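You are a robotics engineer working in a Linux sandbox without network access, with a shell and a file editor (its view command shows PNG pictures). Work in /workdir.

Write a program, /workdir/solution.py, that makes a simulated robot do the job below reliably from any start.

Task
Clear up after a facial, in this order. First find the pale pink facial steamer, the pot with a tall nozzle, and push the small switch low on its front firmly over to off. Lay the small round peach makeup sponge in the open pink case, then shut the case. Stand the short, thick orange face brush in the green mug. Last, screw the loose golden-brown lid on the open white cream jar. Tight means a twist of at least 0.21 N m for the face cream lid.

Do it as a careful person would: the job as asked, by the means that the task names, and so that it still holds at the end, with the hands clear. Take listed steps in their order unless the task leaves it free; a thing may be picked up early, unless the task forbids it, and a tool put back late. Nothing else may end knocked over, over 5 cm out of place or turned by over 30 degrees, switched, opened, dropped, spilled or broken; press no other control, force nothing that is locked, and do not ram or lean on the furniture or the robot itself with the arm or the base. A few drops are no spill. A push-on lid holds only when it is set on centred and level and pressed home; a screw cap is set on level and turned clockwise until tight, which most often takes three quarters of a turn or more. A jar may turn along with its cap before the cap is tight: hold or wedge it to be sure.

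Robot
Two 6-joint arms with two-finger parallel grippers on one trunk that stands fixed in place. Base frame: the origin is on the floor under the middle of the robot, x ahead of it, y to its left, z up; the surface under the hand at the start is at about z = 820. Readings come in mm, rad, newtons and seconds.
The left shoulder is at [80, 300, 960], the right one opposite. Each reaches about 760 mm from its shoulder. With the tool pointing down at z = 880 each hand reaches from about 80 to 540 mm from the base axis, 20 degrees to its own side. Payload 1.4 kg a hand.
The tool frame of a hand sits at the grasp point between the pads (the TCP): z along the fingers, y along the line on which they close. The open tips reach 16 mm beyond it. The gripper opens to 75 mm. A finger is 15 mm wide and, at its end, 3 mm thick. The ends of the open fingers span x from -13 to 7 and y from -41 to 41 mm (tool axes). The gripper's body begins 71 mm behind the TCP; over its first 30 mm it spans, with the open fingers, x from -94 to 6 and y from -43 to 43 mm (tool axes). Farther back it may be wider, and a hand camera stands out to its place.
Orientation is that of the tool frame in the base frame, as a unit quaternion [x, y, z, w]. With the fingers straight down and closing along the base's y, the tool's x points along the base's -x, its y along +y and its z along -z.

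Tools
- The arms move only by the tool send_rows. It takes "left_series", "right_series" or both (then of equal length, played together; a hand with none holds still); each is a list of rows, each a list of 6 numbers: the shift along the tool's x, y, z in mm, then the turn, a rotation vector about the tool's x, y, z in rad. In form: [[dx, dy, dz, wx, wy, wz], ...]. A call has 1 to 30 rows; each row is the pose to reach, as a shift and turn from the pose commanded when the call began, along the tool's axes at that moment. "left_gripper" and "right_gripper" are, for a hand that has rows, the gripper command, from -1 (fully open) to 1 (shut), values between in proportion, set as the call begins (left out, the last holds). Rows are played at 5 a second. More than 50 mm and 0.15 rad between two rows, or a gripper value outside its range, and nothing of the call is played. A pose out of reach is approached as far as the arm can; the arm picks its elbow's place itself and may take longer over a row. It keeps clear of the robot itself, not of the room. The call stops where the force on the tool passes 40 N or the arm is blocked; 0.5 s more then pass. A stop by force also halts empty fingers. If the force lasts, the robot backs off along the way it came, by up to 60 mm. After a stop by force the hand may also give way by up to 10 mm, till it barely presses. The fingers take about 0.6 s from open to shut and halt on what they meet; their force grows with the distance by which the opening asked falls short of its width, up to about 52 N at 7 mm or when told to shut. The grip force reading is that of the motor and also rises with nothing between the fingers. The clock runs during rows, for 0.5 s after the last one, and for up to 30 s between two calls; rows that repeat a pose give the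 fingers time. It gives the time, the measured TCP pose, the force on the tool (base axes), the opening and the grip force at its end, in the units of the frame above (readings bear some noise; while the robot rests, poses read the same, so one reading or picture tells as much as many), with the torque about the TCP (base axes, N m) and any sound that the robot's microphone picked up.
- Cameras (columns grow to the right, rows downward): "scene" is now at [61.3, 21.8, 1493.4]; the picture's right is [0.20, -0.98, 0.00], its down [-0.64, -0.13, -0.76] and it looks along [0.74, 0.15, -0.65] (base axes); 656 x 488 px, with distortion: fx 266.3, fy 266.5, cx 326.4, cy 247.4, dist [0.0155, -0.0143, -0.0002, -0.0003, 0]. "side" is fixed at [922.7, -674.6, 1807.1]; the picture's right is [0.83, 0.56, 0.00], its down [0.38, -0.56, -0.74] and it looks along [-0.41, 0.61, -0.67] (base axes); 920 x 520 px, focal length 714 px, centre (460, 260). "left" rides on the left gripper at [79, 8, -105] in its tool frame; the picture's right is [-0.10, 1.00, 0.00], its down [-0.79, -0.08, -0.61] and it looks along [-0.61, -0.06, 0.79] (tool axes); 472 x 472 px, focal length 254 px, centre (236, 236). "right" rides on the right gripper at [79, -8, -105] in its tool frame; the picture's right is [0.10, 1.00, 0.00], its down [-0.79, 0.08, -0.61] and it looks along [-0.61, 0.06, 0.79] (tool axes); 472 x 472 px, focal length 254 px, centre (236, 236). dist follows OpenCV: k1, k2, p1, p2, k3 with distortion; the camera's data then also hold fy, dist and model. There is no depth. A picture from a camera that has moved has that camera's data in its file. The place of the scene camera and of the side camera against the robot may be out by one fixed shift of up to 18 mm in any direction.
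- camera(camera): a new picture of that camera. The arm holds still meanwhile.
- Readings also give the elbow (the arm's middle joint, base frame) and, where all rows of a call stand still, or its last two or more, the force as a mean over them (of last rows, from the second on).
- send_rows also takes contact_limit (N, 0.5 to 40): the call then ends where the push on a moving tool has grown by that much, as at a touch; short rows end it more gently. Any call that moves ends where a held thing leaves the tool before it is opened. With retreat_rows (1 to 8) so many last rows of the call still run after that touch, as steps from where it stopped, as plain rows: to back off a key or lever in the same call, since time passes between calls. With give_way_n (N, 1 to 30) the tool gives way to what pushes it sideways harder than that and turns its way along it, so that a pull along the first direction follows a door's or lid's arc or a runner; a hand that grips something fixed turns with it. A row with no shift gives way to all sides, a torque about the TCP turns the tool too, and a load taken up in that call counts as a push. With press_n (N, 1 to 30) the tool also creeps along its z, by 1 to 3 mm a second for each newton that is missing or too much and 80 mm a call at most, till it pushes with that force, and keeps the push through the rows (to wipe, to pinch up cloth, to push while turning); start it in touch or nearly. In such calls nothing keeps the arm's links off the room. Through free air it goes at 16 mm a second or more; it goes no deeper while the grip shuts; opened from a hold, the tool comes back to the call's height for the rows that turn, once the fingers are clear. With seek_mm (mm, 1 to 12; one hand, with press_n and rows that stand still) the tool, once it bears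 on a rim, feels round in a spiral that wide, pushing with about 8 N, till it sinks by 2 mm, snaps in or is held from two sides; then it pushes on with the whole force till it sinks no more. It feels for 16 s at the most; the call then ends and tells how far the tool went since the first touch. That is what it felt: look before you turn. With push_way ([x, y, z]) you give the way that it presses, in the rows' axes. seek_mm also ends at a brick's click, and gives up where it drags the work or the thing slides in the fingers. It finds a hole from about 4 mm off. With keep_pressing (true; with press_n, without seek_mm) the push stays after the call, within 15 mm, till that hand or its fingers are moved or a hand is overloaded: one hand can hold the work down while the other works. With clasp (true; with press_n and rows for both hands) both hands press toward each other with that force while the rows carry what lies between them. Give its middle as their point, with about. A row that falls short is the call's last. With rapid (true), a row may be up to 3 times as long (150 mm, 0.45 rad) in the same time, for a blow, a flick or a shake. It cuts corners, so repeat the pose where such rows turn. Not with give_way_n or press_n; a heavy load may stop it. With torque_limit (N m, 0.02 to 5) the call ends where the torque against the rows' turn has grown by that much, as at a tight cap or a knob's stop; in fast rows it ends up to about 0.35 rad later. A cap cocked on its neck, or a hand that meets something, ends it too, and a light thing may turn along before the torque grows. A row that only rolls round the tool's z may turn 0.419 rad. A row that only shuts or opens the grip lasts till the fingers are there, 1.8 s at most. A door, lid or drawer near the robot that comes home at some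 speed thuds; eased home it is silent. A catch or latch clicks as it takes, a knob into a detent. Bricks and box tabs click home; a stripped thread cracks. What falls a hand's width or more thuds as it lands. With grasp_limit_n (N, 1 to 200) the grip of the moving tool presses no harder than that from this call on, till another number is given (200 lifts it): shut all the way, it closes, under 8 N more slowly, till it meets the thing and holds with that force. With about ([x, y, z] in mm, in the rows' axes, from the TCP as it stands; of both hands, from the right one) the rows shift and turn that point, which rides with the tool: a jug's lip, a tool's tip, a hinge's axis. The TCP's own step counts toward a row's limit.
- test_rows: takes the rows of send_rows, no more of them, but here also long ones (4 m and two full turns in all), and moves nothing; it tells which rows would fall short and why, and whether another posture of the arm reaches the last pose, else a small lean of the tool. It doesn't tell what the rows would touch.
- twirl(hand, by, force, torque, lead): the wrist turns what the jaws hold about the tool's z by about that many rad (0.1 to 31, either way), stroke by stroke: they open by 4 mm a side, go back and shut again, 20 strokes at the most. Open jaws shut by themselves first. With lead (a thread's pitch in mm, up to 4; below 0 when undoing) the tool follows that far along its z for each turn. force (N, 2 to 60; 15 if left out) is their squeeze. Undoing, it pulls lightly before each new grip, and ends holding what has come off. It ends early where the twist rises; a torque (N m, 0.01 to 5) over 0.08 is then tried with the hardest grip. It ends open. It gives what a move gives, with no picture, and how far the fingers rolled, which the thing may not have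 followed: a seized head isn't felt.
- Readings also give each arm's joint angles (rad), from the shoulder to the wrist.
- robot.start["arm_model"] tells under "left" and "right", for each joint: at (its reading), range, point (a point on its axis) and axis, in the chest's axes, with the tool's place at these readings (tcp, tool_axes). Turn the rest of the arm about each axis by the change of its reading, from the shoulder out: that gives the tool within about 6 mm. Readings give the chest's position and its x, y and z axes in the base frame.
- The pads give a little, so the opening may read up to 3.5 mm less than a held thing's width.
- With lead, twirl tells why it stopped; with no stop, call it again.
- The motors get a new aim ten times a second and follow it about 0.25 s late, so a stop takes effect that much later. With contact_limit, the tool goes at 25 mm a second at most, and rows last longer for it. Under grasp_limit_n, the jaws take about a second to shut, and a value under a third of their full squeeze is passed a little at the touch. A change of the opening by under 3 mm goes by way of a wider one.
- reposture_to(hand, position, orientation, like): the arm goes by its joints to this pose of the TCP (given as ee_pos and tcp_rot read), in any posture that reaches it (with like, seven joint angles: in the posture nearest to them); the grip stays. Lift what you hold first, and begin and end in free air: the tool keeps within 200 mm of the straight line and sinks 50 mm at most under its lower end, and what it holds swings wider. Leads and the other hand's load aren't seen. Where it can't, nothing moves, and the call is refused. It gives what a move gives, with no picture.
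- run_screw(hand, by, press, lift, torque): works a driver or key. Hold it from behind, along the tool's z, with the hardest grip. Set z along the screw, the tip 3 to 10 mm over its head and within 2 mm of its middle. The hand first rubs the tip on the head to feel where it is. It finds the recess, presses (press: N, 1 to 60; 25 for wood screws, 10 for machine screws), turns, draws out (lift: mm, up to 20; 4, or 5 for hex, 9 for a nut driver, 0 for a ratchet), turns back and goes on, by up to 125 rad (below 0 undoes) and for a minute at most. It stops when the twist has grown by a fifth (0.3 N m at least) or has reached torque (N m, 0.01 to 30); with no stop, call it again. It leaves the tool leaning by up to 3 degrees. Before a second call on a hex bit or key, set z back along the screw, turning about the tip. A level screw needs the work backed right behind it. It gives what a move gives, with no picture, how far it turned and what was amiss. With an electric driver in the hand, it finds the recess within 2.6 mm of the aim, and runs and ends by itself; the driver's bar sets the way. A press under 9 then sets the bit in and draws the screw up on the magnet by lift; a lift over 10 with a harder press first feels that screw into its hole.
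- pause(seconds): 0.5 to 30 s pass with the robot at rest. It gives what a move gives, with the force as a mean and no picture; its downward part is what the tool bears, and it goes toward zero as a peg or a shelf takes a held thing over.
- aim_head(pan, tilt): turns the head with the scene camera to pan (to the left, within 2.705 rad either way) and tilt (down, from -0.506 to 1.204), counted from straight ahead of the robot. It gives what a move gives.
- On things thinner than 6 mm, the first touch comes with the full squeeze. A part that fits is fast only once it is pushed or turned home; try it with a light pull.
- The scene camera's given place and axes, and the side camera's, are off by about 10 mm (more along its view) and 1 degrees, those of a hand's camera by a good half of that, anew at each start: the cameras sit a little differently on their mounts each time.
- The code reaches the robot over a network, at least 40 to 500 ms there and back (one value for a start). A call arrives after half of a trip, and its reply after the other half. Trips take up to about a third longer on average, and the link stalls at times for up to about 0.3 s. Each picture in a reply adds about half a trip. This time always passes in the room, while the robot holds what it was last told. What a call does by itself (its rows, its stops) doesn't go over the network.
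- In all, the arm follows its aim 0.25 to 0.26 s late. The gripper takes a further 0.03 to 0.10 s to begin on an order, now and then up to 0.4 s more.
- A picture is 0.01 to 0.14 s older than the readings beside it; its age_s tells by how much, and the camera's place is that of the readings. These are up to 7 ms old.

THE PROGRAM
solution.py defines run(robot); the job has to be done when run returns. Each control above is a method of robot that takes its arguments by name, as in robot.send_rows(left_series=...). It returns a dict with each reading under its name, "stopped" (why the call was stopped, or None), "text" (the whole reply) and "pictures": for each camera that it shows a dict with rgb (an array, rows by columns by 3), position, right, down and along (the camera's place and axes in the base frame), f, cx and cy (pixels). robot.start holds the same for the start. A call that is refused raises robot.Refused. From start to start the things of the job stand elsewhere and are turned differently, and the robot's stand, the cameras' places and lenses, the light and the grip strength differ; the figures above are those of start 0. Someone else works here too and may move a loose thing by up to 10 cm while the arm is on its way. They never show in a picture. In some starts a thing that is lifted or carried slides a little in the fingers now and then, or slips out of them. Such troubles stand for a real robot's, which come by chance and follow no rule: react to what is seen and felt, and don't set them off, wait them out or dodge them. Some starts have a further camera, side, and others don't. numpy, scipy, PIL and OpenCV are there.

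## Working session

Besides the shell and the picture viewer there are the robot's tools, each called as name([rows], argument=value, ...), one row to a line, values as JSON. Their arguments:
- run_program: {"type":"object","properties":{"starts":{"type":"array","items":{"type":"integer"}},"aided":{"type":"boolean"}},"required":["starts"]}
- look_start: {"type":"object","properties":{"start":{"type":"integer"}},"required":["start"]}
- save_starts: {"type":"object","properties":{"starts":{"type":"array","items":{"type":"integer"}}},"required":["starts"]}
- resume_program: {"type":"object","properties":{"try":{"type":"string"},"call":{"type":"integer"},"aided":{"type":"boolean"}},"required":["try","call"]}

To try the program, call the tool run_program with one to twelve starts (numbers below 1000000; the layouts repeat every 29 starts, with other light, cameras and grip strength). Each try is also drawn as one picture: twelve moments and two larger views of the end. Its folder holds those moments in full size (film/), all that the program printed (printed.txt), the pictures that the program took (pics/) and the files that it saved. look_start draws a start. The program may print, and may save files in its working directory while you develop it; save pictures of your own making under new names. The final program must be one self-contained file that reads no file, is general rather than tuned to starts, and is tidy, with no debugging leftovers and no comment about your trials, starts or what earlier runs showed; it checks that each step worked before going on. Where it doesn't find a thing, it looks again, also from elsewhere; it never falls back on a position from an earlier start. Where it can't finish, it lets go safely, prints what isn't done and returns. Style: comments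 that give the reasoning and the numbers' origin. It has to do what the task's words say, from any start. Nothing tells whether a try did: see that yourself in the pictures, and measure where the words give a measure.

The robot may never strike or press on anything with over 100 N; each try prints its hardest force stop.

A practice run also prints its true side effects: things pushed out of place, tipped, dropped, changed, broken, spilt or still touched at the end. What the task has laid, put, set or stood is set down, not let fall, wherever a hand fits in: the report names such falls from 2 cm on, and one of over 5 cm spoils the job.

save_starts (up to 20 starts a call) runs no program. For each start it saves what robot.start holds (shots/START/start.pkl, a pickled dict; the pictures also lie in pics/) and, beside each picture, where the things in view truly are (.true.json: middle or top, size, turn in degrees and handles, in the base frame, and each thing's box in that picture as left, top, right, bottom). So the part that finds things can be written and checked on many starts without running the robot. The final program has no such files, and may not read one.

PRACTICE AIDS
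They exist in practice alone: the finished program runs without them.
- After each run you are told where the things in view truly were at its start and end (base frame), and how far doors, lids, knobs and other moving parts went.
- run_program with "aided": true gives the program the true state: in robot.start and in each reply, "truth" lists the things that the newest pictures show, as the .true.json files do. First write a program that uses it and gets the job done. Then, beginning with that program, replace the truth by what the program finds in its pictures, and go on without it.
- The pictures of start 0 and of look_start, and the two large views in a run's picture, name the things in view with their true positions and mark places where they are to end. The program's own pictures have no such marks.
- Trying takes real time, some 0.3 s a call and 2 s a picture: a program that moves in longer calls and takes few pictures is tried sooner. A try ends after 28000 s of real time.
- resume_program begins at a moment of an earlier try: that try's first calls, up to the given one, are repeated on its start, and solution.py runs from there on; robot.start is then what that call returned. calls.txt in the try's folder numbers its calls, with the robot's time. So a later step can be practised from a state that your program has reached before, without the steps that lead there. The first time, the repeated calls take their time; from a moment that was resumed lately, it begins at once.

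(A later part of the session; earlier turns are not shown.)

```bash
cd /workdir && cat src/f_arm.py src/g_room.py
```

```text
# -------------------------------------------------------------------------------------------------------- arms

# An arm's errors: each joint's fixed offset, each joint's play, the give of three joints under the arm's weight,
# a shift of the whole arm, and the shift and turn of the camera on its mount.
OFFSET, PLAY, GIVE, SHIFT, MOUNT = slice(0, 6), slice(6, 12), slice(12, 15), slice(15, 18), slice(18, 24)
PLAY_SPREAD = np.array([0.1, 0.1, 0.1, 0.2, 0.25, 0.3]) * DEG
ARM_SPREAD = np.concatenate([np.array([1, 1, 1, 2, 2, 2]) * DEG, PLAY_SPREAD, [0.5 * DEG] * 3, [2] * 3, [5] * 3,
                             [0.5 * DEG] * 3])
# Each joint is a spring to its aim, with dry friction that grows with its load.  The springs (N m a radian) were
# measured by pressing on the counter, the lead that an aim needs to move its joint by small steps to and fro.
STIFFNESS = np.array([80.0, 80, 80, 10, 10, 10])
STICTION, LOAD_STICTION = np.array([0.14, 0.07, 0.1, 0.1, 0.18, 0.18]) * DEG, np.array([0.45, 0.18, 0.28]) * DEG
BLOCKED = np.array([14.2, 14.2, 14.2, 2.2, 2.2, 2.2])  # N m; just beyond, the robot ends a call as blocked
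TIP = np.array([0.0, 0.0, 16.0])


class Arm:
    """One arm.  Its callers speak of true poses; readings and commands are converted here."""

    def __init__(self, robot, side, belief):
        self.robot, self.side, self.belief = robot, side, belief
        self.chain = Chain(robot.start["arm_model"][side], np.array(robot.start["chest position"]))
        self.heard, self.sag, self.surveyed = "", np.zeros(6), set()
        self.read(robot.start)
        position, axes = camera_pose(robot.start["pictures"][side])
        self.mount = self.reading[1].T @ (position - self.reading[0]), self.reading[1].T @ axes
        self.aim, self.q_at_picture, self.tips_seen, self.held = self.q, self.q, 0, None
        belief.put(side, np.zeros(len(ARM_SPREAD)), ARM_SPREAD)

    def read(self, reply):
        self.reading = (np.array(reply[self.side + "_ee_pos"], float),
                        Rotation.from_quat(reply[self.side + "_tcp_rot"]).as_matrix())
        self.q = self.chain.solve(*self.reading)[0]
        self.width, self.force = reply[self.side + "_width"], np.array(reply[self.side + "_wrist_force"])
        self.torque = np.array(reply[self.side + "_ft_torque"])
        self.heard += str(reply.get("heard") or "")

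    @staticmethod
    def levers(q):
        """How hard the arm's weight bears on the shoulder, the elbow and the wrist's pitch."""
        upper, fore, hand = math.cos(q[1]), math.cos(q[1] - q[2]), math.sin(q[1] - q[2] - q[3])
        return np.array([upper + 0.6 * fore + 0.3 * hand, fore + 0.5 * hand, hand])

    def bias(self, q, errors):
        """True joint angles less read ones."""
        return errors[OFFSET] + errors[PLAY] + np.pad(errors[GIVE] * self.levers(q), (1, 2))

    def friction(self, q):
        return STICTION + np.pad(LOAD_STICTION * abs(self.levers(q)), (1, 2))

    def angles(self):
        return self.q + self.bias(self.q, self.belief[self.side])

    def pose(self, errors=None):
        errors = self.belief[self.side] if errors is None else errors
        p, R = self.chain.pose(self.q + self.bias(self.q, errors))
        return p + errors[SHIFT], R

    def mounted(self, errors):
        return self.mount[0] + errors[MOUNT][:3], rot(errors[MOUNT][3:]) @ self.mount[1]

    def eye(self, errors, pose=None):
        (p, R), (position, axes) = pose or self.pose(errors), self.mounted(errors)
        return p + R @ position, R @ axes

    def view(self, reply=None):
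        """A picture from the hand's camera.  The first ones with open jaws also tell how the camera is mounted."""
        view = View((reply or self.robot.camera(camera=self.side))["pictures"][self.side])
        keep = np.ones(len(ARM_SPREAD))
        keep[PLAY] = np.exp(-0.1 - abs(self.q - self.q_at_picture) / 0.3)  # play changes as a joint travels
        self.belief.fade(self.side, keep, ARM_SPREAD * np.sqrt(1 - keep ** 2))
        self.q_at_picture = self.q
        if self.tips_seen < 3 and self.width > 70:
            tips = [fingertip(view, self.mounted(self.belief[self.side]), self.width, side) for side in (-1, 1)]
            if all(tip is not None for tip in tips):
                model = [finger(self.width, side)[2] for side in (-1, 1)]
                self.belief.measure(self.side, lambda e: (view.project(model, self.mounted(e)) - tips).ravel() / 0.8)
                self.tips_seen += 1
        errors = self.belief[self.side]
        for outline in (finger(self.width, -1), finger(self.width, 1), PALM):
            paint(view.blind, view.project(outline, self.mounted(errors)))
        view.blind, view.eye = grown(view.blind, 4 if self.tips_seen else 15), self.eye(errors)
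        view.balance()
        return view

    def reaches(self, p, R):
        """Which poses the arm can take, with enough to spare for the arm's errors and its sag."""
        q, spare = self.chain.solve(p, R)
        return (spare > 4) & (self.chain.slack(q) > 3 * DEG)

    def play(self, poses, width=None, push=None, at=TIP):
        """Move through true poses, a row each.

        Each joint's aim leads by its friction.  With `push` it leads also by as much as bends the joint's spring
        till the tool's point `at` presses down with that force (one force, or one for each row).
        """
        errors, aims = self.belief[self.side], []
        goals = [self.chain.solve(p - errors[SHIFT], R)[0] for p, R in poses]
        goals = [q - self.bias(q, errors) for q in goals]
        if push is None:
            last, lead = self.q, np.clip((self.aim - self.q - self.sag) / self.friction(self.q), -1, 1)
        else:
            last, lead = goals[0], np.zeros(6)
        for goal, force in zip(goals, np.broadcast_to(0.0 if push is None else push, len(goals))):
            moves = abs(goal - last) > 0.06 * DEG
            last, lead = np.where(moves, goal, last), np.where(moves, np.sign(goal - last), lead)
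            torques = self.chain.torques(goal, at, -force * UP)
            torques /= max(1, (abs(torques) / BLOCKED).max())
            aims.append(goal + self.sag * (push is None) + lead * self.friction(goal) + torques / STIFFNESS)
        self.send(aims + aims[-1:] * 2, width)  # two rows at rest let the arm catch up before it is read
        if push is None:  # what friction does not explain is sag, and the next move makes it good
            gap, band = self.aim - self.q, self.friction(self.q)
            self.sag = np.clip(np.clip(0.7 * self.sag, gap - band, gap + band), -0.8 * DEG, 0.8 * DEG)

    def send(self, aims, width=None, **options):
        """Send joint aims as rows, which count from the last aim."""
        if width is not None:
            options[self.side + "_gripper"] = float(np.clip(1 - width / 37.5, -1, 1))
        rows = [self.aim]
        for aim in aims:
            p, R = self.chain.pose([rows[-1], aim])
            count = math.ceil(max(norm(p[1] - p[0]) / 42, norm(rotvec(R[1] @ R[0].T)) / 0.125, 1))
            rows += list(np.linspace(rows[-1], aim, count + 1)[1:])
        for first in range(0, len(rows) - 1, 24):  # 24 rows turn by under half a turn
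            p, R = self.chain.pose(rows[first:first + 25])
            series = np.hstack([(p[1:] - p[0]) @ R[0], rotvec(R[0].T @ R[1:])]).tolist()
            reply = self.robot.send_rows(**{self.side + "_series": series}, **options)
            self.read(reply)
            self.aim = self.q if reply["stopped"] else rows[first + len(series)]
            if self.held and (self.width < self.held.least or "left the tool" in str(reply["stopped"])):
                name, self.held = self.held.name, None
                raise Lost(name)
            if reply["stopped"]:
                raise Trouble(reply["stopped"])

    def line(self, p, R=None, step=20.0, **options):
        self.play(between(self.pose(), (p, self.pose()[1] if R is None else R), step), **options)

    def shift(self, by, **options):
        self.line(self.pose()[0] + by, **options)

    def settle(self, p, R, tolerance=1.0, step=12.0):
        """Go straight to a pose and correct till the readings agree; friction leaves a move 2 to 8 mm short."""
        for tries in range(5):
            self.line(p, R, step)
            now, axes = self.pose()
            if norm(now - p) < tolerance and norm(rotvec(axes @ R.T)) < tolerance * DEG:
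                break
            if tries and norm(now - p) > 12:
                raise Trouble("the hand met something")

    def jaws(self, width, **options):
        self.send([self.aim] * 4, width, **options)

    def follow(self, corners, pace=1.0, **options):
        """Move through joint angles, starting and ending gently."""
        q = polyline(corners, 0.01)
        p, R = self.chain.pose(q)
        turn = norm(rotvec(R[1:] @ R[:-1].transpose(0, 2, 1)))
        rows = np.append(0, np.cumsum(np.maximum(norm(np.diff(p, axis=0)) / 36, turn / 0.11))) / pace
        count = math.ceil(rows[-1]) + 3
        speed = np.minimum(1, np.minimum(np.arange(count) + 1, count - np.arange(count)) / 3)
        picked = np.minimum(np.searchsorted(rows, np.cumsum(speed) / speed.sum() * rows[-1]), len(q) - 1)
        self.play(list(zip(p[picked] + self.belief[self.side][SHIFT], R[picked])), **options)


def between(start, end, step):
    """Evenly spaced poses from one (left out) to another."""
    (p0, R0), (p, R) = start, end
    turn = rotvec(R @ R0.T)
    count = math.ceil(max(norm(p - p0) / step, norm(turn) / 0.1, 1))
    return [(p0 + t * (p - p0), rot(t * turn) @ R0) for t in np.arange(1, count + 1) / count]


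def polyline(corners, step):
    legs = [np.linspace(a, b, math.ceil(abs(b - a).max() / step) + 1, endpoint=False)
            for a, b in zip(corners, corners[1:])]
    return np.vstack(legs + [corners[-1]])
# --------------------------------------------------------------------------------------------------- clearance

def hand_points(width):
    """Points (x, y, z, radius) in the tool frame that cover the fingers, the gripper's body and its camera."""
    rows = []
    for z in (16, 11, 5, -2, -10, -19, -28, -38, -48, -58, -66):
        back = np.interp(z, [-60, -47, -35, -20, 0, 16], [-94, -88, -57, -41, -23, -8])
        thick = np.interp(z, [-66, -12, 16], [31, 7, 2.5])
        across = np.linspace(back, 7, math.ceil((7 - back) / (6 if z > -15 else 14)) + 1)
        rows += [[x, side * (width / 2 + thick), z, 0] for x in across for side in (-1, 1)]
        rows += [[x, side * (width / 2 + thick / 3), z, 0] for x in (back, 7) for side in (-1, 1) if z < -15]
    rows += [[x, y, z, 10] for x in np.linspace(-84, -2, 6) for y in np.linspace(-37, 37, 5) for z in (-70, -90)]
    rows += [[-44, 0, z, 36] for z in (-115, -140, -166)]
    rows += [[x, 0, -120, 10] for x in (5, 25, 45, 65)] + [[87, 0, -114, 27]]
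    return np.array(rows, float)


class Solid:
    """An upright prism with rounded corners, hollow if it has a wall."""

    def __init__(self, foot, axes, half, corner, height, wall=None):
        self.foot, self.axes, self.half, self.corner = foot, axes, np.array(half, float), corner
        self.height, self.wall = height, wall

    def distance(self, points):
        local = (points - self.foot) @ self.axes
        q = abs(local[..., :2]) - self.half + self.corner
        side = norm(np.maximum(q, 0)) + np.minimum(q.max(-1), 0) - self.corner
        if self.wall:
            side = abs(side + self.wall / 2) - self.wall / 2
        above = abs(local[..., 2] - self.height / 2) - self.height / 2
        return np.hypot(np.maximum(side, 0), np.maximum(above, 0)) + np.minimum(np.maximum(side, above), 0)


def solids(name, pose):
    axes = attitude(pose)

    def post(radius, low, high, x=0.0, y=0.0, wall=None):
        return Solid(place([x, y, low], pose), axes, [radius] * 2, radius, high - low, wall)

    if name == "case":
        lid_axes = axes @ rot([-pose[6], 0, 0])
        return [Solid(pose[:3], axes, [CASE_L, CASE_W], 16, CASE_H, 3),
                Solid(place(swung([0, -1.5, 36], pose[6]), pose), lid_axes, [CASE_L, CASE_W + 1.5], 16, 4.5)]
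    if name == "mug":  # the handle, 35 mm deep and lower than the rim, may point any way
        return [post(MUG_R, 0, MUG_H, wall=4), post(MUG_R + 35, 0, MUG_H - 12, wall=38)]
    if name == "brush":
        return [post(15.5, 0, 55), post(10.6, 55, 118)]
    if name == "steamer":  # the pot, and the nozzle behind it with its overhanging spout
        return [post(58, 0, 115, 82, -5), post(30, 0, 260, 150, -5), post(45, 190, 260, 125, -5)]
    if name == "switch":
        return [Solid(place([17, -5, 0], pose), axes, [14, 30], 4, 29)]
    # A lid reaches down to the counter, for the jar that may be under it.
    return [post({"sponge": SPONGE_R, "lid": LID_R, "jar": JAR_R}[name], min(TABLE - pose[2], 0), HEIGHT[name])]


def clearance(arm, p, R, width, obstacles, load=None, floor=TABLE):
    """For each tool pose, the least gap between arm, hand or load and the obstacles or the counter."""
    cloud = hand_points(width) if load is None else np.vstack([hand_points(width), load])
    _, _, elbow, joint, _ = arm.chain.links(arm.chain.solve(p, R)[0])
    forearm = np.stack([joint + t * (elbow - joint) for t in (0, 0.15, 0.3, 0.5)], 1)
    points = np.concatenate([p[:, None] + cloud[:, :3] @ R.transpose(0, 2, 1), forearm], 1)
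    radius = np.append(cloud[:, 3], [48, 42, 38, 38])
    gap = (points[..., 2] - floor - radius).min(1)
    for solid in obstacles:
        near = norm(p[:, :2] - solid.foot[:2]) < 380
        if near.any():
            gap[near] = np.minimum(gap[near], (solid.distance(points[near]) - radius).min(1))
    return gap


def orientations(leans, tilts=(0,), spacing=10):
    """Tool axes for every azimuth: leaned about the closing line, with that line tilted out of level."""
    azimuth, lean, tilt = (a * DEG for a in grid(np.arange(0, 360, spacing), leans, tilts))
    return about_z(azimuth) @ rot(np.outer(tilt, [1, 0, 0])) @ tool_axes(0.0, lean), lean, tilt


def strain(arm, p, R):
    """A cost for postures near the end of the reach or near a joint's stop."""
    q, spare = arm.chain.solve(p, R)
    return np.exp(-np.maximum(spare, 0) / 8) + np.exp(-np.maximum(arm.chain.slack(q), 0) / (8 * DEG)) \
        + 0.15 * (q[..., 4] ** 2 + 0.3 * q[..., 5] ** 2)


def cramped(gap, least, ample):
    """A cost for a gap: endless below the least, none from the ample one on."""
    return np.where(gap < least, np.inf, 3 * np.clip((ample - gap) / (ample - least), 0, 1) ** 2)


def cheapest(cost, extra, batch=24):
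    """The least of cost + extra(indices), and its index.  `extra` is slow and never negative."""
    order, best = np.argsort(cost), (np.inf, 0)
    for first in range(0, len(order), batch):
        chunk = order[first:first + batch]
        chunk = chunk[cost[chunk] < best[0]]
        if not len(chunk):
            break
        total = cost[chunk] + extra(chunk)
        best = min(best, (total.min(), chunk[total.argmin()]))
    return best


class Plan:
    """A tool pose at a thing, and the straight way out of it."""

    def __init__(self, cost=np.inf, arm=None, p=None, R=None, out=None):
        self.cost, self.arm, self.p, self.R, self.out = cost, arm, p, R, out
        self.spot = None  # what the pose hung on when it was planned
        self.sequel = None  # what the step does from there on


def plan_contact(arm, p, R, out, cost, width, obstacles, least=2.0, ample=12.0, floor=TABLE - 8):
    """The cheapest of some contact poses that the arm reaches, and enters with room to spare.

    The counter is taken as lower than it is, since fingertips are meant to come near it.
    """
    reachable = arm.reaches(p, R) & arm.reaches(p + out, R)
    cost = np.where(reachable, cost + strain(arm, p, R) + 0.5 * strain(arm, p + out, R), np.inf)

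    def tightness(k):
        gap = clearance(arm, p[k], R[k], width, obstacles, floor=floor)
        for share in (0.25, 0.5, 0.75, 1):
            free = np.flatnonzero(gap >= least)
            gap[free] = np.minimum(gap[free], clearance(arm, (p[k] + share * out[k])[free], R[k][free], width,
                                                        obstacles, floor=floor))
        return cramped(gap, least, ample)

    total, k = cheapest(cost, tightness)
    return Plan(total, arm, p[k], R[k], out[k]) if total < np.inf else Plan()
```

```bash
cd /workdir && cat src/h_bench.py src/i_hands.py
```

```text
# ------------------------------------------------------------------------------------------- the place of work

OPEN = 75.0
SCENE_SPREAD = np.array([10, 10, 14, 1.2 * DEG, 1.2 * DEG, 1.2 * DEG])  # from the brief
Hold = namedtuple("Hold", "height pad width squeeze least most")
THINGS = ("steamer", "sponge", "case", "brush", "mug", "lid", "jar")
# For each thing that is carried: the height on it at which it is gripped, the point of the pads (tool x, y, z)
# that is put there, the jaws' opening on the way in, their squeeze, and the openings that mean a hold.
HOLDS = {
    "sponge": Hold(15.0, [0, 0, 7], 72, 3, 12, 56),
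    "brush": Hold(98.0, [-4, 0, 2], 50, 25, 10, 33),
    "lid": Hold(7.0, [-1, 0, 11.5], OPEN, 35, 53, 63),
}


class Grip:
    """A thing in the hand.  Its pose is kept as if the hand were still at `frame`, where it took the thing."""

    def __init__(self, name, pose, frame):
        self.name, self.pose, self.frame, self.least = name, pose, frame, HOLDS[name].least

    def in_tool(self, points):
        return (points - self.frame[0]) @ self.frame[1]

    def point(self, height):
        return self.in_tool(place([0, 0, height], self.pose))

    def axis(self):
        return attitude(self.pose)[:, 2] @ self.frame[1]

    def cloud(self):
        points = self.in_tool(np.vstack(shape(self.name, self.pose))[::5])
        return np.column_stack([points, np.zeros(len(points))])


class Bench:
    """The two arms and what is known of the things."""

    def __init__(self, robot):
        self.robot, self.belief = robot, Belief()
        self.arms = [Arm(robot, side, self.belief) for side in ("left", "right")]
        self.belief.put("scene", np.zeros(6), SCENE_SPREAD)
        self.known = set()  # things that stand on the counter by themselves, at a place that is known
        self.put_away, self.parked = set(), set()
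        self.view, self.seen = None, set()  # the last picture, and what was found in it
        self.tries, self.jar_home = 0, None

    def __getitem__(self, name):
        return self.belief[name]

    def obstacles(self, *but):
        return [solid for name in self.known - set(but) for solid in solids(name, self[name])]

    # Looking

    def cover(self, view, name):
        """The pixels in which a thing can't show, for the gripper or a nearer thing."""
        def depth(thing):
            return norm(middle(thing, self[thing]) - view.eye[0])

        mask = np.zeros_like(view.blind)
        for other in self.known - {name, "switch"}:
            ahead = ((np.vstack(shape(other, self[other])) - view.eye[0]) @ view.eye[1][:, 2]).min() > 10
            if name in self.known and ahead and depth(other) < depth(name) and (name, other) != ("switch", "steamer"):
                for hull in hulls(view, other, self[other]):
                    paint(mask, hull)
        return grown(mask, 2) | view.blind

    def learn(self, view, camera, eye_of, wanted, lost):
        """Match a picture against all that should show in it.  Returns the names of the things that were seen.

        `wanted` things are looked for as far as someone may have shoved them, `lost` ones everywhere in reach.
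        """
        sightings = []
        for name in sorted(self.known | set(lost)):
            hidden, sighting = self.cover(view, name), None
            if name in self.known:
                shown = view.shows(view.project(np.vstack(shape(name, self[name]))), hidden).mean()
                if shown > 0.25:
                    sighting = find(view, name, self[name], 45, hidden)
                if not sighting and (name in wanted or shown > 0.8):
                    sighting = find(view, name, self[name], 150, hidden)
            if not sighting and name in lost:
                hinge = self[name][6] if name in self.belief else 100 * DEG * (name == "case")
                sighting = find(view, name, standing(520, 180, 0, hinge), 520, view.blind, turned=True)
                if sighting:
                    self.enter(name, sighting.pose)
            if sighting:
                sightings.append(sighting)
        if sightings:
            self.belief.absorb(camera, eye_of, sightings)
        view.eye, self.view = eye_of(self[camera]), view
        return {s.name for s in sightings}

    def enter(self, name, pose):
        """Take note of a thing that rests on the counter."""
        lying = abs(pose[4]) > 1
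        self.belief.put(name, [*pose[:2], TABLE + 15.5 * lying, 0, 92 * DEG * lying, *pose[5:]],
                        ON_COUNTER + np.array([0, 0, 3, 0, 0.05, 0, 0]) * lying)
        self.known.add(name)

    def overview(self, lost=()):
        """Look with the head's camera, the arms out of its way."""
        for arm in self.arms:
            self.park(arm)
        view = View(self.robot.camera(camera="scene")["pictures"]["scene"])
        position, axes = view.eye

        def eye_of(errors):
            return position + errors[:3], axes @ rot(errors[3:])

        view.eye = eye_of(self["scene"])
        view.balance()
        return self.learn(view, "scene", eye_of, self.known, lost)

    def look(self, arm, *wanted, lost=()):
        """Look with a hand's camera.  A held thing is measured too, and counts as seen only if it is still there."""
        view, seen, grip = arm.view(), set(), arm.held
        if grip:
            view.eye = arm.eye(self[arm.side], grip.frame)
            # The pads keep it centred and square to their closing line; it can slide and swing between them.
            sighting = find(view, grip.name, grip.pose, 40, view.blind, freedom=np.array([6, 6, 6, .06, .06, .06, 1e-3]))
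            if sighting:
                grip.pose, seen = sighting.pose, {grip.name}
            mask = np.zeros_like(view.blind)
            for hull in hulls(view, grip.name, grip.pose):
                paint(mask, hull)
            view.blind, view.eye = view.blind | grown(mask, 3), arm.eye(self[arm.side])
        self.seen = seen | self.learn(view, arm.side, arm.eye, wanted, lost)
        arm.surveyed |= {name for name in self.seen - seen if norm(self[name][:3] - view.eye[0]) < 360}
        return self.seen

    # Moving about

    def posture(self, arm, swing, radius=300.0, height=1030.0):
        """A raised posture, drawn in, with the arm's plane swung away from straight ahead to its own side."""
        azimuth = math.copysign(swing, arm.chain.foot[1])
        return np.append((arm.chain.foot + radius * heading(azimuth))[:2], height), tool_axes(azimuth, 12 * DEG)

    def park(self, arm):
        if arm not in self.parked:
            self.travel(arm, *self.posture(arm, 0))
            arm.follow([arm.angles(), arm.chain.solve(*self.posture(arm, 85 * DEG, 255))[0]])
            self.parked.add(arm)

    def travel(self, arm, p, R, width=None):
        """Go to a pose by the lowest way that keeps clear of the things.  Only one arm is out at a time."""
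        if arm in self.parked:
            for other in self.arms:
                self.park(other)
            arm.follow([arm.angles(), arm.chain.solve(*self.posture(arm, 0))[0]])
            self.parked.remove(arm)
        load, obstacles = arm.held and arm.held.cloud(), self.obstacles()

        def gaps(q):  # the counter counts as 35 mm higher, for low clutter that isn't looked for
            return clearance(arm, *arm.chain.pose(q), max(arm.width, width or 0), obstacles, load, TABLE + 35)

        def raised(p, R):
            inward = unit((arm.chain.foot - p) * [1, 1, 0])
            for height in (0, 35, 70, 110, 160):
                spots = p + height * (UP + np.outer([0, 0.3, 0.6, 1, 1.5], inward))
                reached = arm.reaches(spots, np.tile(R, (len(spots), 1, 1))) | (height == 0)
                if reached.any():
                    yield height, arm.chain.solve(spots[reached.argmax()], R)[0]

        ups, downs = list(raised(*arm.pose())), list(raised(p, R))
        start, end = ups[0][1], downs[0][1]
        first, last = gaps(np.array([start, end])) - 3
        best = (-np.inf, None)
        for _, corners in sorted(((h0 + h1, [start, a, b, end]) for h0, a in ups for h1, b in downs),
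                                 key=lambda way: way[0]):
            q = polyline(corners, 0.04)
            track = arm.chain.pose(q)[0]
            # 30 mm of room are asked for, but less near the ends, which may lie close to things.
            need = np.minimum(30, np.minimum(first + 0.25 * norm(track - track[0]), last + 0.25 * norm(track - p)))
            best = max(best, ((gaps(q) - need).min(), corners), key=lambda way: way[0])
            if best[0] >= 0:
                break
        if best[0] < -18:
            raise Trouble("there is no clear way for the hand")
        arm.follow(best[1], 0.7 if arm.held else 1.0, width=width)


    def inspect(self, point, distance=130.0, arms=None):
        """Bring a hand to where its camera looks down on a point, and return that arm."""
        leans, rolls, spans = grid(np.arange(-10, 61, 10) * DEG, np.arange(-90, 91, 30) * DEG, [0, 40, 80])
        plans = []
        for arm in arms or self.arms:
            R = tool_axes(math.atan2(*(point - arm.chain.foot)[1::-1]), leans, rolls)
            cost = 2 * leans ** 2 + 0.3 * rolls ** 2 + spans / 60 + 0.7 * (arm in self.parked)
            least = 20 if arm.surveyed else 45  # an arm that has seen nothing yet may be 25 mm off its readings
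            plans.append(plan_contact(arm, point - (distance + spans[:, None]) * R[:, :, 2], R, np.zeros((len(R), 3)),
                                      cost, OPEN, self.obstacles(), least, least + 20))
        plan = min(plans, key=lambda plan: plan.cost)
        if plan.cost == np.inf:
            raise Trouble("there is no place to look from")
        self.travel(plan.arm, plan.p, plan.R, None if plan.arm.held else OPEN)
        return plan.arm

    def survey(self, arm, *names):
        """Look from above at those things that an arm has not yet seen from near by."""
        for name in names:
            if name in self.known and name not in arm.surveyed:
                if name not in self.look(self.inspect(self[name][:3], 170, [arm]), name):
                    raise Lost(name)
                arm.surveyed.add(name)

    def need(self, *names):
        """Make sure that things' places are known: look again, also from elsewhere, for those that are not."""
        def missing():
            return [name for name in names if name not in self.known]

        for pan, tilt in ((0.3, 0.9), (-0.1, 0.75), (0.7, 1.1)):
            if missing():
                self.robot.aim_head(pan=pan, tilt=tilt)
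                self.overview(lost=[name for name in THINGS if name not in self.known | self.put_away])
        for x, y in ((520, 200), (480, 420), (640, 200), (500, 0), (400, 200), (620, 400), (620, -30), (480, -200)):
            if missing():
                self.look(self.inspect(np.array([x, y, TABLE]), 200), lost=missing())
        if missing():
            raise Lost(missing()[0])
# ------------------------------------------------------------------------------------- approaching and carrying

FRONT = 400.0  # the hands start over the counter about this far ahead; nearer than that it may end


def anchor(bench, arm, name, R):
    """What a contact with a thing hangs on: that thing's place, less the place of what is in the hand."""
    return middle(name, bench[name]) - (R @ arm.held.point(0) if arm.held else 0)


def aimed(bench, plan, name):
    """A plan's contact point, kept with its thing as the pictures correct that thing's place."""
    return plan.p + anchor(bench, plan.arm, name, plan.R) - plan.spot


def approach(bench, name, planner, width=None, stops=(1.0, 0.45)):
    """Bring a hand up to a thing by stages, looking at each, and plan anew if the thing has been moved."""
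    for _ in range(6):
        plan = planner()
        if plan.cost == np.inf:
            raise Trouble(f"there is no way to get a hand at the {name}")
        if name not in plan.arm.surveyed:
            bench.survey(plan.arm, name)
            continue
        arm, turn, axis = plan.arm, bench[name][5], plan.arm.held and plan.arm.held.axis()
        plan.spot = anchor(bench, arm, name, plan.R)
        bench.travel(arm, plan.p + plan.out, plan.R, width)
        for stage, share in enumerate(stops):
            if stage:
                arm.settle(aimed(bench, plan, name) + share * plan.out, plan.R, 2.0)
            before = aimed(bench, plan, name)
            if name not in bench.look(arm, name):
                arm.line(plan.p + plan.out, plan.R)
                bench.look(bench.inspect(middle(name, bench[name])), name)
                if name not in bench.seen:
                    raise Lost(name)
                break
            turned = name == "case" and abs(bench[name][5] - turn) > 6 * DEG
            swung = arm.held and norm(arm.held.axis() - axis) > 7 * DEG
            if norm(aimed(bench, plan, name) - before) > (6 if stage else 15) or turned or swung:
                arm.line(plan.p + plan.out, plan.R)
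                bench.look(arm, name)  # someone may still have been pushing it
                break
        else:
            return plan
    raise Trouble(f"the {name} does not keep still")


def plan_pick(bench, name, leans, follow_up):
    """The best grip on a thing, by either hand, counting what `follow_up` says it costs to put it down."""
    hold, pose = HOLDS[name], bench[name]
    (R, lean, _), pad = orientations(leans), hold.pad
    if abs(pose[4]) > 1:  # a lying brush is taken across its length
        square = abs(R[:, :, 1] @ attitude(pose)[:, 2]) < 0.1
        R, lean, pad = R[square], lean[square], [0, 0, 9]
    p = place([0, 0, hold.height], pose) - R @ pad
    out = 60 * unit(UP * 0.5 - R[:, :, 2])
    # Grips that hold the thing alike differ only in how easy they are to reach.
    alike = np.round(R[:, :, 0] @ attitude(pose)[:, 2] * 4) * (abs(pose[4]) > 1) + 100 * lean
    plans = [plan_contact(arm, p[k], R[k], out[k], 0.3 * (arm in bench.parked), hold.width, bench.obstacles(name),
                          least=5, ample=20, floor=TABLE - 18)
             for arm in bench.arms for k in (alike == kind for kind in np.unique(alike))]
    total, k = cheapest(np.array([plan.cost for plan in plans]), batch=1, extra=lambda ks: [
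        follow_up(bench, plans[k].arm, Grip(name, pose, (plans[k].p, plans[k].R))).cost for k in ks])
    plans[k].cost = total
    return plans[k]


def take(bench, name, planner, squeeze=None):
    """Close a hand on a thing where it stands."""
    hold = HOLDS[name]
    plan = approach(bench, name, planner, hold.width)
    arm = plan.arm
    arm.settle(aimed(bench, plan, name) + 0.15 * plan.out, plan.R, 1.5)
    arm.settle(aimed(bench, plan, name), plan.R)
    arm.jaws(0, grasp_limit_n=squeeze or hold.squeeze)
    if not hold.least < arm.width < hold.most:
        raise Lost(name)
    pose, (p, R) = bench[name], arm.pose()
    pose[:3] -= R[:, 1] * ((place([0, 0, hold.height], pose) - p) @ R[:, 1])  # the jaws centre it
    arm.held = Grip(name, pose, (p, R))
    bench.known.remove(name)
    return plan


def pick(bench, name, leans, follow_up):
    plan = take(bench, name, lambda: plan_pick(bench, name, leans, follow_up))
    plan.arm.shift(0.4 * plan.out + 5 * UP, step=8)
    return plan.arm


def release(arm, width, way):
    """Open the jaws and draw the hand off.  Returns where the thing was left."""
    grip, (p, R), arm.held = arm.held, arm.pose(), None
    arm.jaws(width)
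    arm.shift(way, step=8)
    return p + R @ grip.point(0)


def uprights(grip, R, allowed):
    """Of some tool axes, those that hold a thing within an angle of upright or nearly; the latter are righted."""
    axis = R @ grip.axis()
    tilt = np.arccos(np.clip(axis[:, 2], -1, 1))
    excess = np.maximum(tilt - allowed, 0)
    keep = excess < 6 * DEG
    return (rot(unit(np.cross(axis, UP)) * excess[:, None]) @ R)[keep], (tilt - excess)[keep]


def plan_set_down(bench, arm, grip, wish):
    """The free place on the counter nearest to a wish where a held thing can be left, upright if it can be."""
    spots = np.column_stack(grid(np.arange(FRONT + 30, 640, 30), np.arange(-120, 400, 30), [TABLE + 15]))
    obstacles = bench.obstacles(grip.name)
    room = np.min([solid.distance(spots) for solid in obstacles] + [np.full(len(spots), 100)], axis=0)
    cost = norm(spots[:, :2] - wish[:2]) / 100 + cramped(room, 50, 100)
    best = np.argsort(cost)[:12]
    R = orientations(np.arange(-10, 56, 5), spacing=15)[0]
    level = uprights(grip, R, 0)[0]
    R = level if len(level) else R
    k, j = grid(best, np.arange(len(R)))
    lowest = (grip.cloud()[:, :3] @ R[:, 2].T).min(0)
    p = spots[k] - R[j] @ grip.point(HEIGHT[grip.name] / 2)
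    p[:, 2] = TABLE - lowest[j]
    return plan_contact(arm, p, R[j], 50 * unit(UP - R[j][:, :, 2]), cost[k], OPEN, obstacles, 5, 20, TABLE - 18)


def set_down(bench, arm, wish):
    name, plan = arm.held.name, plan_set_down(bench, arm, arm.held, wish)
    if plan.cost == np.inf:
        raise Trouble(f"there is no place to set the {name} down")
    bench.travel(arm, plan.p + plan.out, plan.R)
    arm.settle(plan.p + 0.15 * plan.out, plan.R, 2.0)
    arm.line(plan.p - 2 * UP, plan.R, 4)
    bench.enter(name, standing(*release(arm, HOLDS[name].width, plan.out)[:2]))
    if name not in bench.look(arm, name):
        bench.known.remove(name)
```

```bash
cd /workdir && cat src/j_steps.py src/k_lid.py src/l_job.py
```

```text
# ------------------------------------------------------------------------------------------------- the steamer

def plan_switch(bench, gap):
    """The fingers lie one above the other, the lower tip on the counter, the camera off to the side."""
    azimuth, lean, roll, rise = grid(np.arange(-60, 61, 7.5) * DEG, np.arange(30, 62, 3) * DEG, [-90 * DEG, 90 * DEG],
                                     [0.5, 1.5, 4])
    pose = bench["switch"]
    R = about_z(pose[5]) @ tool_axes(azimuth, lean, roll)
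    inward = heading(pose[5])
    out = 55 * unit(np.outer(rise, UP) - inward - R[:, :, 2])
    cost = 3 * (1 - R[:, :, 2] @ inward) + 0.1 * rise
    p = place([-7, 0, 0], pose) + np.outer((3 + gap / 2) * np.sin(lean), UP) - R @ TIP
    return min((plan_contact(arm, p, R, out, cost, gap, bench.obstacles("switch"), 6, 24, TABLE - 24)
                for arm in bench.arms), key=lambda plan: plan.cost)


def switch_off(bench):
    """Push the rocker's lower half, which stands out while it is on, till it clicks over.

    It has to be met 7 to 10 mm above the counter, or the steamer slides away first.  The stretched arm cannot hold
    a height that well, so the lower finger glides on the counter and the gap between the fingers sets the height.
    """
    bench.need("steamer")
    if "switch" not in bench.known:
        bench.belief.put("switch", np.append(bench["steamer"][:5], [0, 9 * DEG]), [20, 20, .4, .004, .004, .1, .05])
        bench.known.add("switch")
    gap = (3.5, 5.5, 2.0)[bench.tries % 3]
    plan = approach(bench, "switch", lambda: plan_switch(bench, gap), gap, stops=(1.0, 0.55))
    arm, inward, arm.heard = plan.arm, heading(bench["switch"][5]), ""
    face = aimed(bench, plan, "switch")
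    arm.settle(face - 14 * inward + 6 * UP, plan.R, 3.0)
    arm.play([(face + depth * inward, plan.R) for depth in (-14, -14, -12, -10, -8)], push=[1, 2, 3, 3, 3])
    for depth in (-2, 2, 5, 8):  # the rocker's edge travels 3 mm
        if "click" not in arm.heard:
            arm.play([(face + (depth - back) * inward, plan.R) for back in (4, 3, 2, 1, 0)], push=3)
    arm.play([(face + (-12 * inward + 8 * UP) * share, plan.R) for share in (0, 0.5, 1)])
    arm.line(face + plan.out, plan.R)
    if "click" not in arm.heard:
        raise Trouble("the switch did not click over")
    bench.belief.put("switch", np.append(bench["switch"][:6], -9 * DEG), [5, 5, .4, .004, .004, .05, .05])


# ----------------------------------------------------------------------------------------- the sponge and case

def plan_sponge_drop(bench, arm, grip):
    R, tilt = uprights(grip, orientations(np.arange(-30, 61, 6), np.arange(-30, 31, 10))[0], 35 * DEG)
    k, fall = grid(np.arange(len(R)), [1.0, 9, 17, 28])
    R, tilt = R[k], tilt[k]
    height = 3 + fall + np.hypot(SPONGE_R * np.sin(tilt), SPONGE_H / 2 * np.cos(tilt))
    p = bench["case"][:3] + np.outer(height, UP) - R @ grip.point(SPONGE_H / 2)
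    cost = (tilt / (25 * DEG)) ** 2 + (fall / 14) ** 2
    return plan_contact(arm, p, R, np.outer(48 - fall, UP), cost, 58, bench.obstacles("sponge"), 2, 8)


def sponge_inside(bench):
    """Whether the sponge is seen to lie in the case, below its rim."""
    bench.look(bench.inspect(middle("case", bench["case"]), 90), "case")
    view, case = bench.view, bench["case"]
    walls = np.zeros_like(view.blind)
    paint(walls, hulls(view, "case", case)[0])
    paint(walls, view.project(place(case_ring(CASE_H, 4), case)), 0)
    sighting = find(view, "sponge", np.append(case[:3] + 3 * UP, np.zeros(4)), 40, view.blind | walls,
                    freedom=np.array([30, 30, 15, 0.2, 0.2, 0.01, 0.01]))
    return bool(sighting) and shape("sponge", sighting.pose)[0][:, 2].max() < TABLE + CASE_H + 3


def stow_sponge(bench):
    bench.need("case")
    if "sponge" in bench.known or not sponge_inside(bench):
        bench.need("sponge")
        leans = np.arange(0, 56, 5)
        if plan_pick(bench, "sponge", leans, plan_sponge_drop).cost > 3:
            # No grip suits both places, so it is first brought to where both hands reach it from any side.
            between_arms = np.array([FRONT + 30, 0.0])
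            arm = pick(bench, "sponge", leans, lambda *args: plan_set_down(*args, between_arms))
            set_down(bench, arm, between_arms)
            bench.need("sponge")
        arm = pick(bench, "sponge", leans, plan_sponge_drop)
        plan = approach(bench, "case", lambda: plan_sponge_drop(bench, arm, arm.held), stops=(1.0, 0.9))
        arm.settle(aimed(bench, plan, "case") + 0.5 * plan.out, plan.R, 1.5)
        arm.settle(aimed(bench, plan, "case"), plan.R, 1.5)
        release(arm, 59, plan.out)
        if not sponge_inside(bench):
            raise Lost("sponge")
    bench.put_away.add("sponge")


def plan_shut(bench):
    """A fingertip's way from behind the open lid, along its arc, till it lies shut."""
    pose = bench["case"]
    angles = np.append(np.arange(pose[6], 4 * DEG, -8 * DEG), 0)
    spots = np.array([place(swung([0, -20, 40.5], angle), pose) for angle in angles])
    normals = np.array([attitude(pose) @ rot([-angle, 0, 0])[:, 2] for angle in angles])
    R = orientations(np.arange(-20, 56, 7.5), (-30, -15, 0, 15, 30), 15)[0]
    others, best = bench.obstacles("case"), Plan()

    def touching(arm, R, step):
        """Where the tool is when it touches the lid at one of the angles, and how far its tip then stands off."""
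        lid, off = solids("case", np.append(pose[:6], angles[step]))[1:], np.zeros(len(R))
        for _ in range(3):
            p = spots[step] + np.outer(off, normals[step]) - R @ TIP
            off -= np.minimum(clearance(arm, p, R, 0, lid), 0) * 1.3
        return spots[step] + np.outer(off, normals[step]) - R @ TIP, off

    for arm in bench.arms:
        ends = [spots[0] + 15 * normals[0] + 35 * UP, spots[0] + 15 * normals[0], spots[len(spots) // 2], spots[-1]]
        able = R[np.all([arm.reaches(end - R @ TIP, R) for end in ends], 0)]
        if not len(able):
            continue
        p, off = touching(arm, able, 0)
        last = touching(arm, able, -1)[0]
        cost = off / 6 + (1 + able[:, 2, 2]) + 0.3 * (arm in bench.parked) + 0.5 * strain(arm, last, able)
        cost += cramped(clearance(arm, last, able, 0, others), 8, 25)
        plan = plan_contact(arm, p + 13 * normals[0], able, np.tile(35 * UP, (len(able), 1)), cost, 0,
                            bench.obstacles(), 5, 10)
        if plan.cost < best.cost:
            best, plan.sequel = plan, [touching(arm, plan.R[None], k)[0][0] - plan.p for k in range(len(angles))]
    return best


def shut_case(bench):
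    bench.need("case")
    plan = approach(bench, "case", lambda: plan_shut(bench), 0, stops=(1.0, 1.0))
    arm, start, arm.heard = plan.arm, aimed(bench, plan, "case"), ""
    arm.settle(start, plan.R, 2.0)
    arm.play([(start + offset, plan.R) for offset in plan.sequel])
    shut = start + plan.sequel[-1]
    for force in (3, 6, 10, 15):  # its catch takes at about 4 N
        if "click" not in arm.heard:
            arm.play([(shut, plan.R)] * 3, push=force)
    arm.play([(shut + height * UP, plan.R) for height in (0, 10, 25, 45)])
    bench.belief.put("case", np.append(bench["case"][:6], 0), ON_COUNTER + [0, 0, 0, 0, 0, 0, 0.1])
    if "case" not in bench.look(bench.inspect(middle("case", bench["case"]), 100), "case"):
        bench.known.remove("case")
    if "click" not in arm.heard or bench["case"][6] > 12 * DEG:
        raise Trouble("the case did not click shut")


# --------------------------------------------------------------------------------------------------- the brush

def plan_brush_drop(bench, arm, grip):
    R, tilt = uprights(grip, orientations(np.arange(-60, 76, 5))[0], 8 * DEG)
    p = bench["mug"][:3] + 5 * UP - R @ grip.point(0) - 55 * R @ grip.axis() * [1, 1, 0]
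    return plan_contact(arm, p, R, np.tile(112 * UP, (len(R), 1)), (tilt / (6 * DEG)) ** 2, 36,
                        bench.obstacles("brush"), 3, 12)


def brush_inside(bench):
    """Whether the brush's colour shows in and just over the mug's mouth, and not beside it."""
    bench.look(bench.inspect(place([0, 0, MUG_H], bench["mug"]), 80), "mug")
    view, shares = bench.view, []
    for radius in (MUG_R + 4, MUG_R + 30):
        mouth = np.zeros_like(view.blind)
        ring = view.project(place(lathe([(MUG_H, radius), (HEIGHT["brush"] + 8, radius)]), bench["mug"]))
        paint(mouth, cv2.convexHull(ring.astype(np.float32))[:, 0])
        shares.append((view.colour("brush") * (mouth > view.blind)).sum())
    scale = view.focal[0] / norm(place([0, 0, MUG_H], bench["mug"]) - view.eye[0])
    return shares[0] > max(200 * scale ** 2, 0.8 * shares[1])  # its head alone shows 350 square millimetres


def stand_brush(bench):
    bench.need("mug")
    if "brush" in bench.known or not brush_inside(bench):
        bench.need("brush")
        arm = pick(bench, "brush", np.arange(0, 51, 5), plan_brush_drop)
        plan = approach(bench, "mug", lambda: plan_brush_drop(bench, arm, arm.held), stops=(1.0, 0.97))
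        arm.settle(aimed(bench, plan, "mug") + 0.2 * plan.out, plan.R, 3)
        arm.settle(aimed(bench, plan, "mug"), plan.R, 1.5)
        release(arm, 36, 55 * unit(UP - plan.R[:, 2]))
        if not brush_inside(bench):
            raise Lost("brush")
    bench.put_away.add("brush")
# ----------------------------------------------------------------------------------------------------- the lid
# No second hand fits at the jar, so the hand that turns the lid also holds the jar, by pressing it on the counter.
# The jar then bears 0.008 N m for each newton before it turns along.

SUNK = 38.0  # the lid's lower edge above the counter once its skirt is over the neck; on the rim it is at JAR_H
TIGHT = 0.21  # N m, from the task
ROLL_FRICTION = 0.05  # N m of the twist reading that the wrist itself takes
FIRM = 38.0  # the hardest press that stays under the robot's stop at 40 N
NEAR = 390.0  # the shoulder can give that press up to this far from its axis


def lid_poses(grip, foot, R, turns):
    """Tool poses that hold the lid with its foot at a point, turned clockwise by some angles."""
    return [(foot - A @ grip.point(0), A) for A in about_z(-np.asarray(turns, float)) @ R]


def free_turn(bench, arm, p, R, foot):
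    """For tool poses at the lid, how far they can turn clockwise about the jar's axis, up to 120 degrees."""
    free, going = np.zeros(len(R)), np.arange(len(R))
    for turn in np.arange(10, 121, 10) * DEG:
        A, spots = about_z(-turn) @ R[going], foot + (p[going] - foot) @ about_z(-turn).T
        able = arm.reaches(spots, A)
        if able.any():
            able[able] = clearance(arm, spots[able], A[able], OPEN, bench.obstacles("lid", "jar")) > 12
        going = going[able]
        free[going] = turn
        if not len(going):
            break
    return free


def plan_lid_seat(bench, arm, grip):
    R = uprights(grip, orientations(np.arange(-10, 51, 5))[0], 0)[0]
    seat = bench["jar"][:3] + JAR_H * UP
    R = R[arm.reaches(seat - R @ grip.point(0), R)]
    if not len(R):
        return Plan()
    p = seat - R @ grip.point(0)
    free = free_turn(bench, arm, p, R, seat)
    # The way in starts so far up and out that the camera sees the whole jar past the lid's near edge.
    outward, camera = unit(-R[:, :, 0] * [1, 1, 0]), R @ (arm.mount[0] - grip.point(0))
    slope = (norm(camera[:, :2]) - LID_R) / np.maximum(camera[:, 2], 1)
    out = 55 * UP + np.maximum(LID_R + NECK_R + 10 - 55 * slope, 0)[:, None] * outward
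    cost = cramped(free, 35 * DEG, 100 * DEG) + 2 * (1 + R[:, 2, 2])
    return plan_contact(arm, p, R, out, cost, 70, bench.obstacles("lid", "jar"), 5, 20)


def twist(arm, foot, R, start, end, force, was):
    """Change the press from what it was, then turn the lid.  Returns the twist that the lid bears at the end."""
    count = math.ceil(abs(end - start) / (4 * DEG))
    turns = np.append(np.full(4 * (force != was), start), np.linspace(start, end, count + 1)[1:])
    forces = np.append(np.linspace(was, force, 5)[1:] if force != was else [], np.full(count, force))
    arm.play(lid_poses(arm.held, foot, R, turns), push=forces, at=arm.held.point(0))
    return arm.torque[2] - ROLL_FRICTION


def leave_lid(bench, arm):
    """Let go of the lid, and see that it sits down on the jar, level."""
    foot = release(arm, OPEN, 45 * unit(0.5 * UP - arm.pose()[1][:, 2]))
    bench.belief.put("lid", [*foot[:2], TABLE + SUNK, 0, 0, 0, 0], [10, 10, 6, 0.1, 0.1, 0.01, 0.01])
    bench.known = bench.known - {"jar"} | {"lid"}
    if "lid" not in bench.look(arm, "lid"):
        raise Lost("lid")
    if not capped(bench):
        raise Trouble("the lid does not sit down on the jar")


def capped(bench):
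    return "lid" in bench.known and abs(bench["lid"][2] - TABLE - SUNK) < 4 and norm(bench["lid"][3:5]) < 5 * DEG


def seat_lid(bench):
    """Set the lid on the jar and give it its first turn.  Returns where the jar stood.

    The lid has half a millimetre of play on the neck, less than the arm can aim.  So it is tipped, hooked over the
    neck with its low edge, and levelled while it draws the light jar along, which centres the jar under it.
    """
    arm = pick(bench, "lid", np.arange(0, 51, 5), plan_lid_seat)
    plan = approach(bench, "jar", lambda: plan_lid_seat(bench, arm, arm.held), stops=(1.0, 1.0))
    grip, home = arm.held, bench["jar"][:3]
    level = uprights(grip, plan.R[None], 0)[0][0]
    outward = unit(-level[:, 0] * [1, 1, 0])

    def tipped(ahead, height, tilt):
        R = rot(tilt * DEG * np.cross(outward, UP)) @ level
        return home + ahead * outward + (JAR_H + height) * UP - R @ grip.point(0), R

    arm.line(*tipped(-5, 22, 10))
    arm.settle(*tipped(-5, 8, 10))
    arm.settle(*tipped(-5, 1, 10), 1.5, step=2)
    arm.play([tipped(*row) for row in np.linspace([-5, 1, 10], [3, -1, 10], 6)])
    arm.play([tipped(*row) for row in np.linspace([3, -1, 10], [7, -10, 0], 8)])
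    foot = home + 7 * outward + SUNK * UP
    turn = free_turn(bench, arm, *map(np.array, zip(*lid_poses(grip, foot, level, [0]))), foot)[0]
    twist(arm, foot, level, 0, turn / 2, 10, 0)
    twist(arm, foot, level, turn / 2, turn, 14, 10)
    twist(arm, foot, level, turn, turn, 0, 14)
    leave_lid(bench, arm)
    return home


def plan_stroke(bench):
    """A grip on the lid from which the hand can turn far and press hard."""
    pose, hold = bench["lid"], HOLDS["lid"]
    axes, leans, _ = orientations(np.arange(0, 46, 5))
    plans = []
    for arm in bench.arms:
        spots = place([0, 0, hold.height], pose) - axes @ hold.pad
        able = arm.reaches(spots, axes)
        if able.any():
            p, R = spots[able], axes[able]
            cost = cramped(free_turn(bench, arm, p, R, pose[:3]), 25 * DEG, 120 * DEG)
            cost += (leans[able] / (10 * DEG) - 1) ** 2 + norm(pose[:2] - arm.chain.foot[:2]) / 50
            plans.append(plan_contact(arm, p, R, 45 * unit(0.5 * UP - R[:, :, 2]), cost, OPEN, bench.obstacles("lid"),
                                      5, 20))
    return min(plans, key=lambda plan: plan.cost, default=Plan())


def plan_slide(bench, goals):
    """A grip on the lid by which the capped jar can be slid straight to one of some places."""
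    pose, hold, obstacles = bench["lid"], HOLDS["lid"], bench.obstacles("lid")
    R = orientations(np.arange(0, 51, 5))[0]
    p, out, best = place([0, 0, hold.height], pose) - R @ hold.pad, 45 * unit(0.5 * UP - R[:, :, 2]), Plan()
    for goal in goals:
        way = np.append(goal[:2] - pose[:2], 0)
        track = pose[:3] + np.outer(np.linspace(0.2, 1, 9), way)
        room = min([solid.distance(track).min() - JAR_R for solid in obstacles] + [50])
        for arm in bench.arms:
            able = arm.reaches(p, R) & arm.reaches(p + way, R) & arm.reaches(p + way + out, R)
            if able.any():
                gap = np.min([clearance(arm, p[able] + t * way, R[able], OPEN, obstacles) for t in (0.3, 0.6, 1)], 0)
                cost = norm(way) / 100 + cramped(room, 8, 50) + cramped(gap, 5, 20) + (1 + R[able, 2, 2])
                plan = plan_contact(arm, p[able], R[able], out[able], cost + strain(arm, p[able] + way, R[able]),
                                    OPEN, obstacles, 5, 20)
                if plan.cost < best.cost:
                    best, plan.sequel = plan, goal
    return best


def slide_jar(bench, goals):
    plan = take(bench, "lid", lambda: plan_slide(bench, goals))
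    arm = plan.arm
    p, R = arm.pose()
    arm.settle(p + np.append(plan.sequel[:2] - arm.held.pose[:2], 0), R, 4.0, step=7)
    leave_lid(bench, arm)


def tighten(bench):
    """Turn the lid stroke by stroke.  Returns the twist at which the jar began to turn along with it."""
    force, twists = 20.0, []
    for _ in range(8):
        arm = take(bench, "lid", lambda: plan_stroke(bench), squeeze=200).arm
        (p, R), foot = arm.pose(), arm.held.pose[:3]
        turns, was = np.arange(0, free_turn(bench, arm, p[None], R[None], foot)[0] + DEG, 15 * DEG), 0.0
        for start, end in zip(turns, turns[1:]):
            torque, was = twist(arm, foot, R, start, end, force, was), force
            twists = twists + [torque] if force == FIRM and torque > 0.12 else []
            if torque > 0.09:  # the free thread takes 0.03 N m; from its seat on the twist rises 0.013 a degree
                force = FIRM
            if len(twists) == 3:
                break
        twist(arm, foot, R, end, end, 0, was)
        leave_lid(bench, arm)
        if len(twists) == 3:
            return np.mean(twists[1:])
    raise Trouble("the lid turns without coming tight")


def screw_lid(bench):
    if not capped(bench):
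        bench.need("lid", "jar")
        bench.jar_home = seat_lid(bench)
    arm = min(bench.arms, key=lambda arm: norm(bench["lid"][:2] - arm.chain.foot[:2]))
    ring = arm.chain.foot + (NEAR - 10) * heading(np.arange(-40, 41, 5) * DEG)
    goals = sorted(ring[ring[:, 0] > FRONT], key=lambda goal: norm(goal[:2] - bench["lid"][:2]))[:5]
    if norm(bench["lid"][:2] - arm.chain.foot[:2]) > NEAR + 25 and plan_slide(bench, goals).cost < np.inf:
        slide_jar(bench, goals)
    reached = tighten(bench)
    if norm(bench["lid"][:2] - bench.jar_home[:2]) > 20:
        slide_jar(bench, [bench.jar_home])
    if reached < TIGHT:
        raise Trouble(f"the jar turns along at {reached:.2f} N m")
# ----------------------------------------------------------------------------------------------------- the job

STEPS = (("switch the steamer off", switch_off), ("lay the sponge in the case", stow_sponge),
         ("shut the case", shut_case), ("stand the brush in the mug", stand_brush),
         ("screw the lid tight on the jar", screw_lid))


def prepare(bench):
    for arm in bench.arms:  # a hand may start right beside a thing, so it first goes up
        arm.view(bench.robot.start)
        arm.line(arm.pose()[0] + [-30, 0, 120], tool_axes(0.0, 10 * DEG), 30)
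    bench.need(*THINGS)
    for name in ("mug", "brush", "jar", "lid", "case", "sponge"):  # the head's camera is up to 25 mm out
        if norm(bench[name][:2] - bench.arms[0].chain.foot[:2]) < 660:
            bench.survey(bench.arms[0], name)


def back_off(bench, trouble):
    """After a mishap: set down what is held, draw the hand away, and forget the place that proved wrong."""
    if isinstance(trouble, Lost):
        bench.known.discard(trouble.name)
    for arm in set(bench.arms) - bench.parked:
        if arm.held:
            set_down(bench, arm, arm.pose()[0])
        else:
            arm.jaws(OPEN if arm.width > 5 else 0)
            arm.shift(40 * unit(0.5 * UP - arm.pose()[1][:, 2]))


def attempt(bench, step):
    """Try a step up to five times.  Returns what went wrong the last time, or None if it is done."""
    for bench.tries in range(5):
        try:
            return step(bench)
        except Trouble as trouble:
            last = trouble
        try:
            back_off(bench, last)
        except Trouble:
            pass
    return last


def run(robot):
    bench = Bench(robot)
    attempt(bench, prepare)
    for index, (_, step) in enumerate(STEPS):
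        trouble = attempt(bench, step)
        if trouble:
            print(f"Not done: {'; '.join(words for words, _ in STEPS[index:])}.  Stopped because {trouble}.")
            return
    print("All done.")
```

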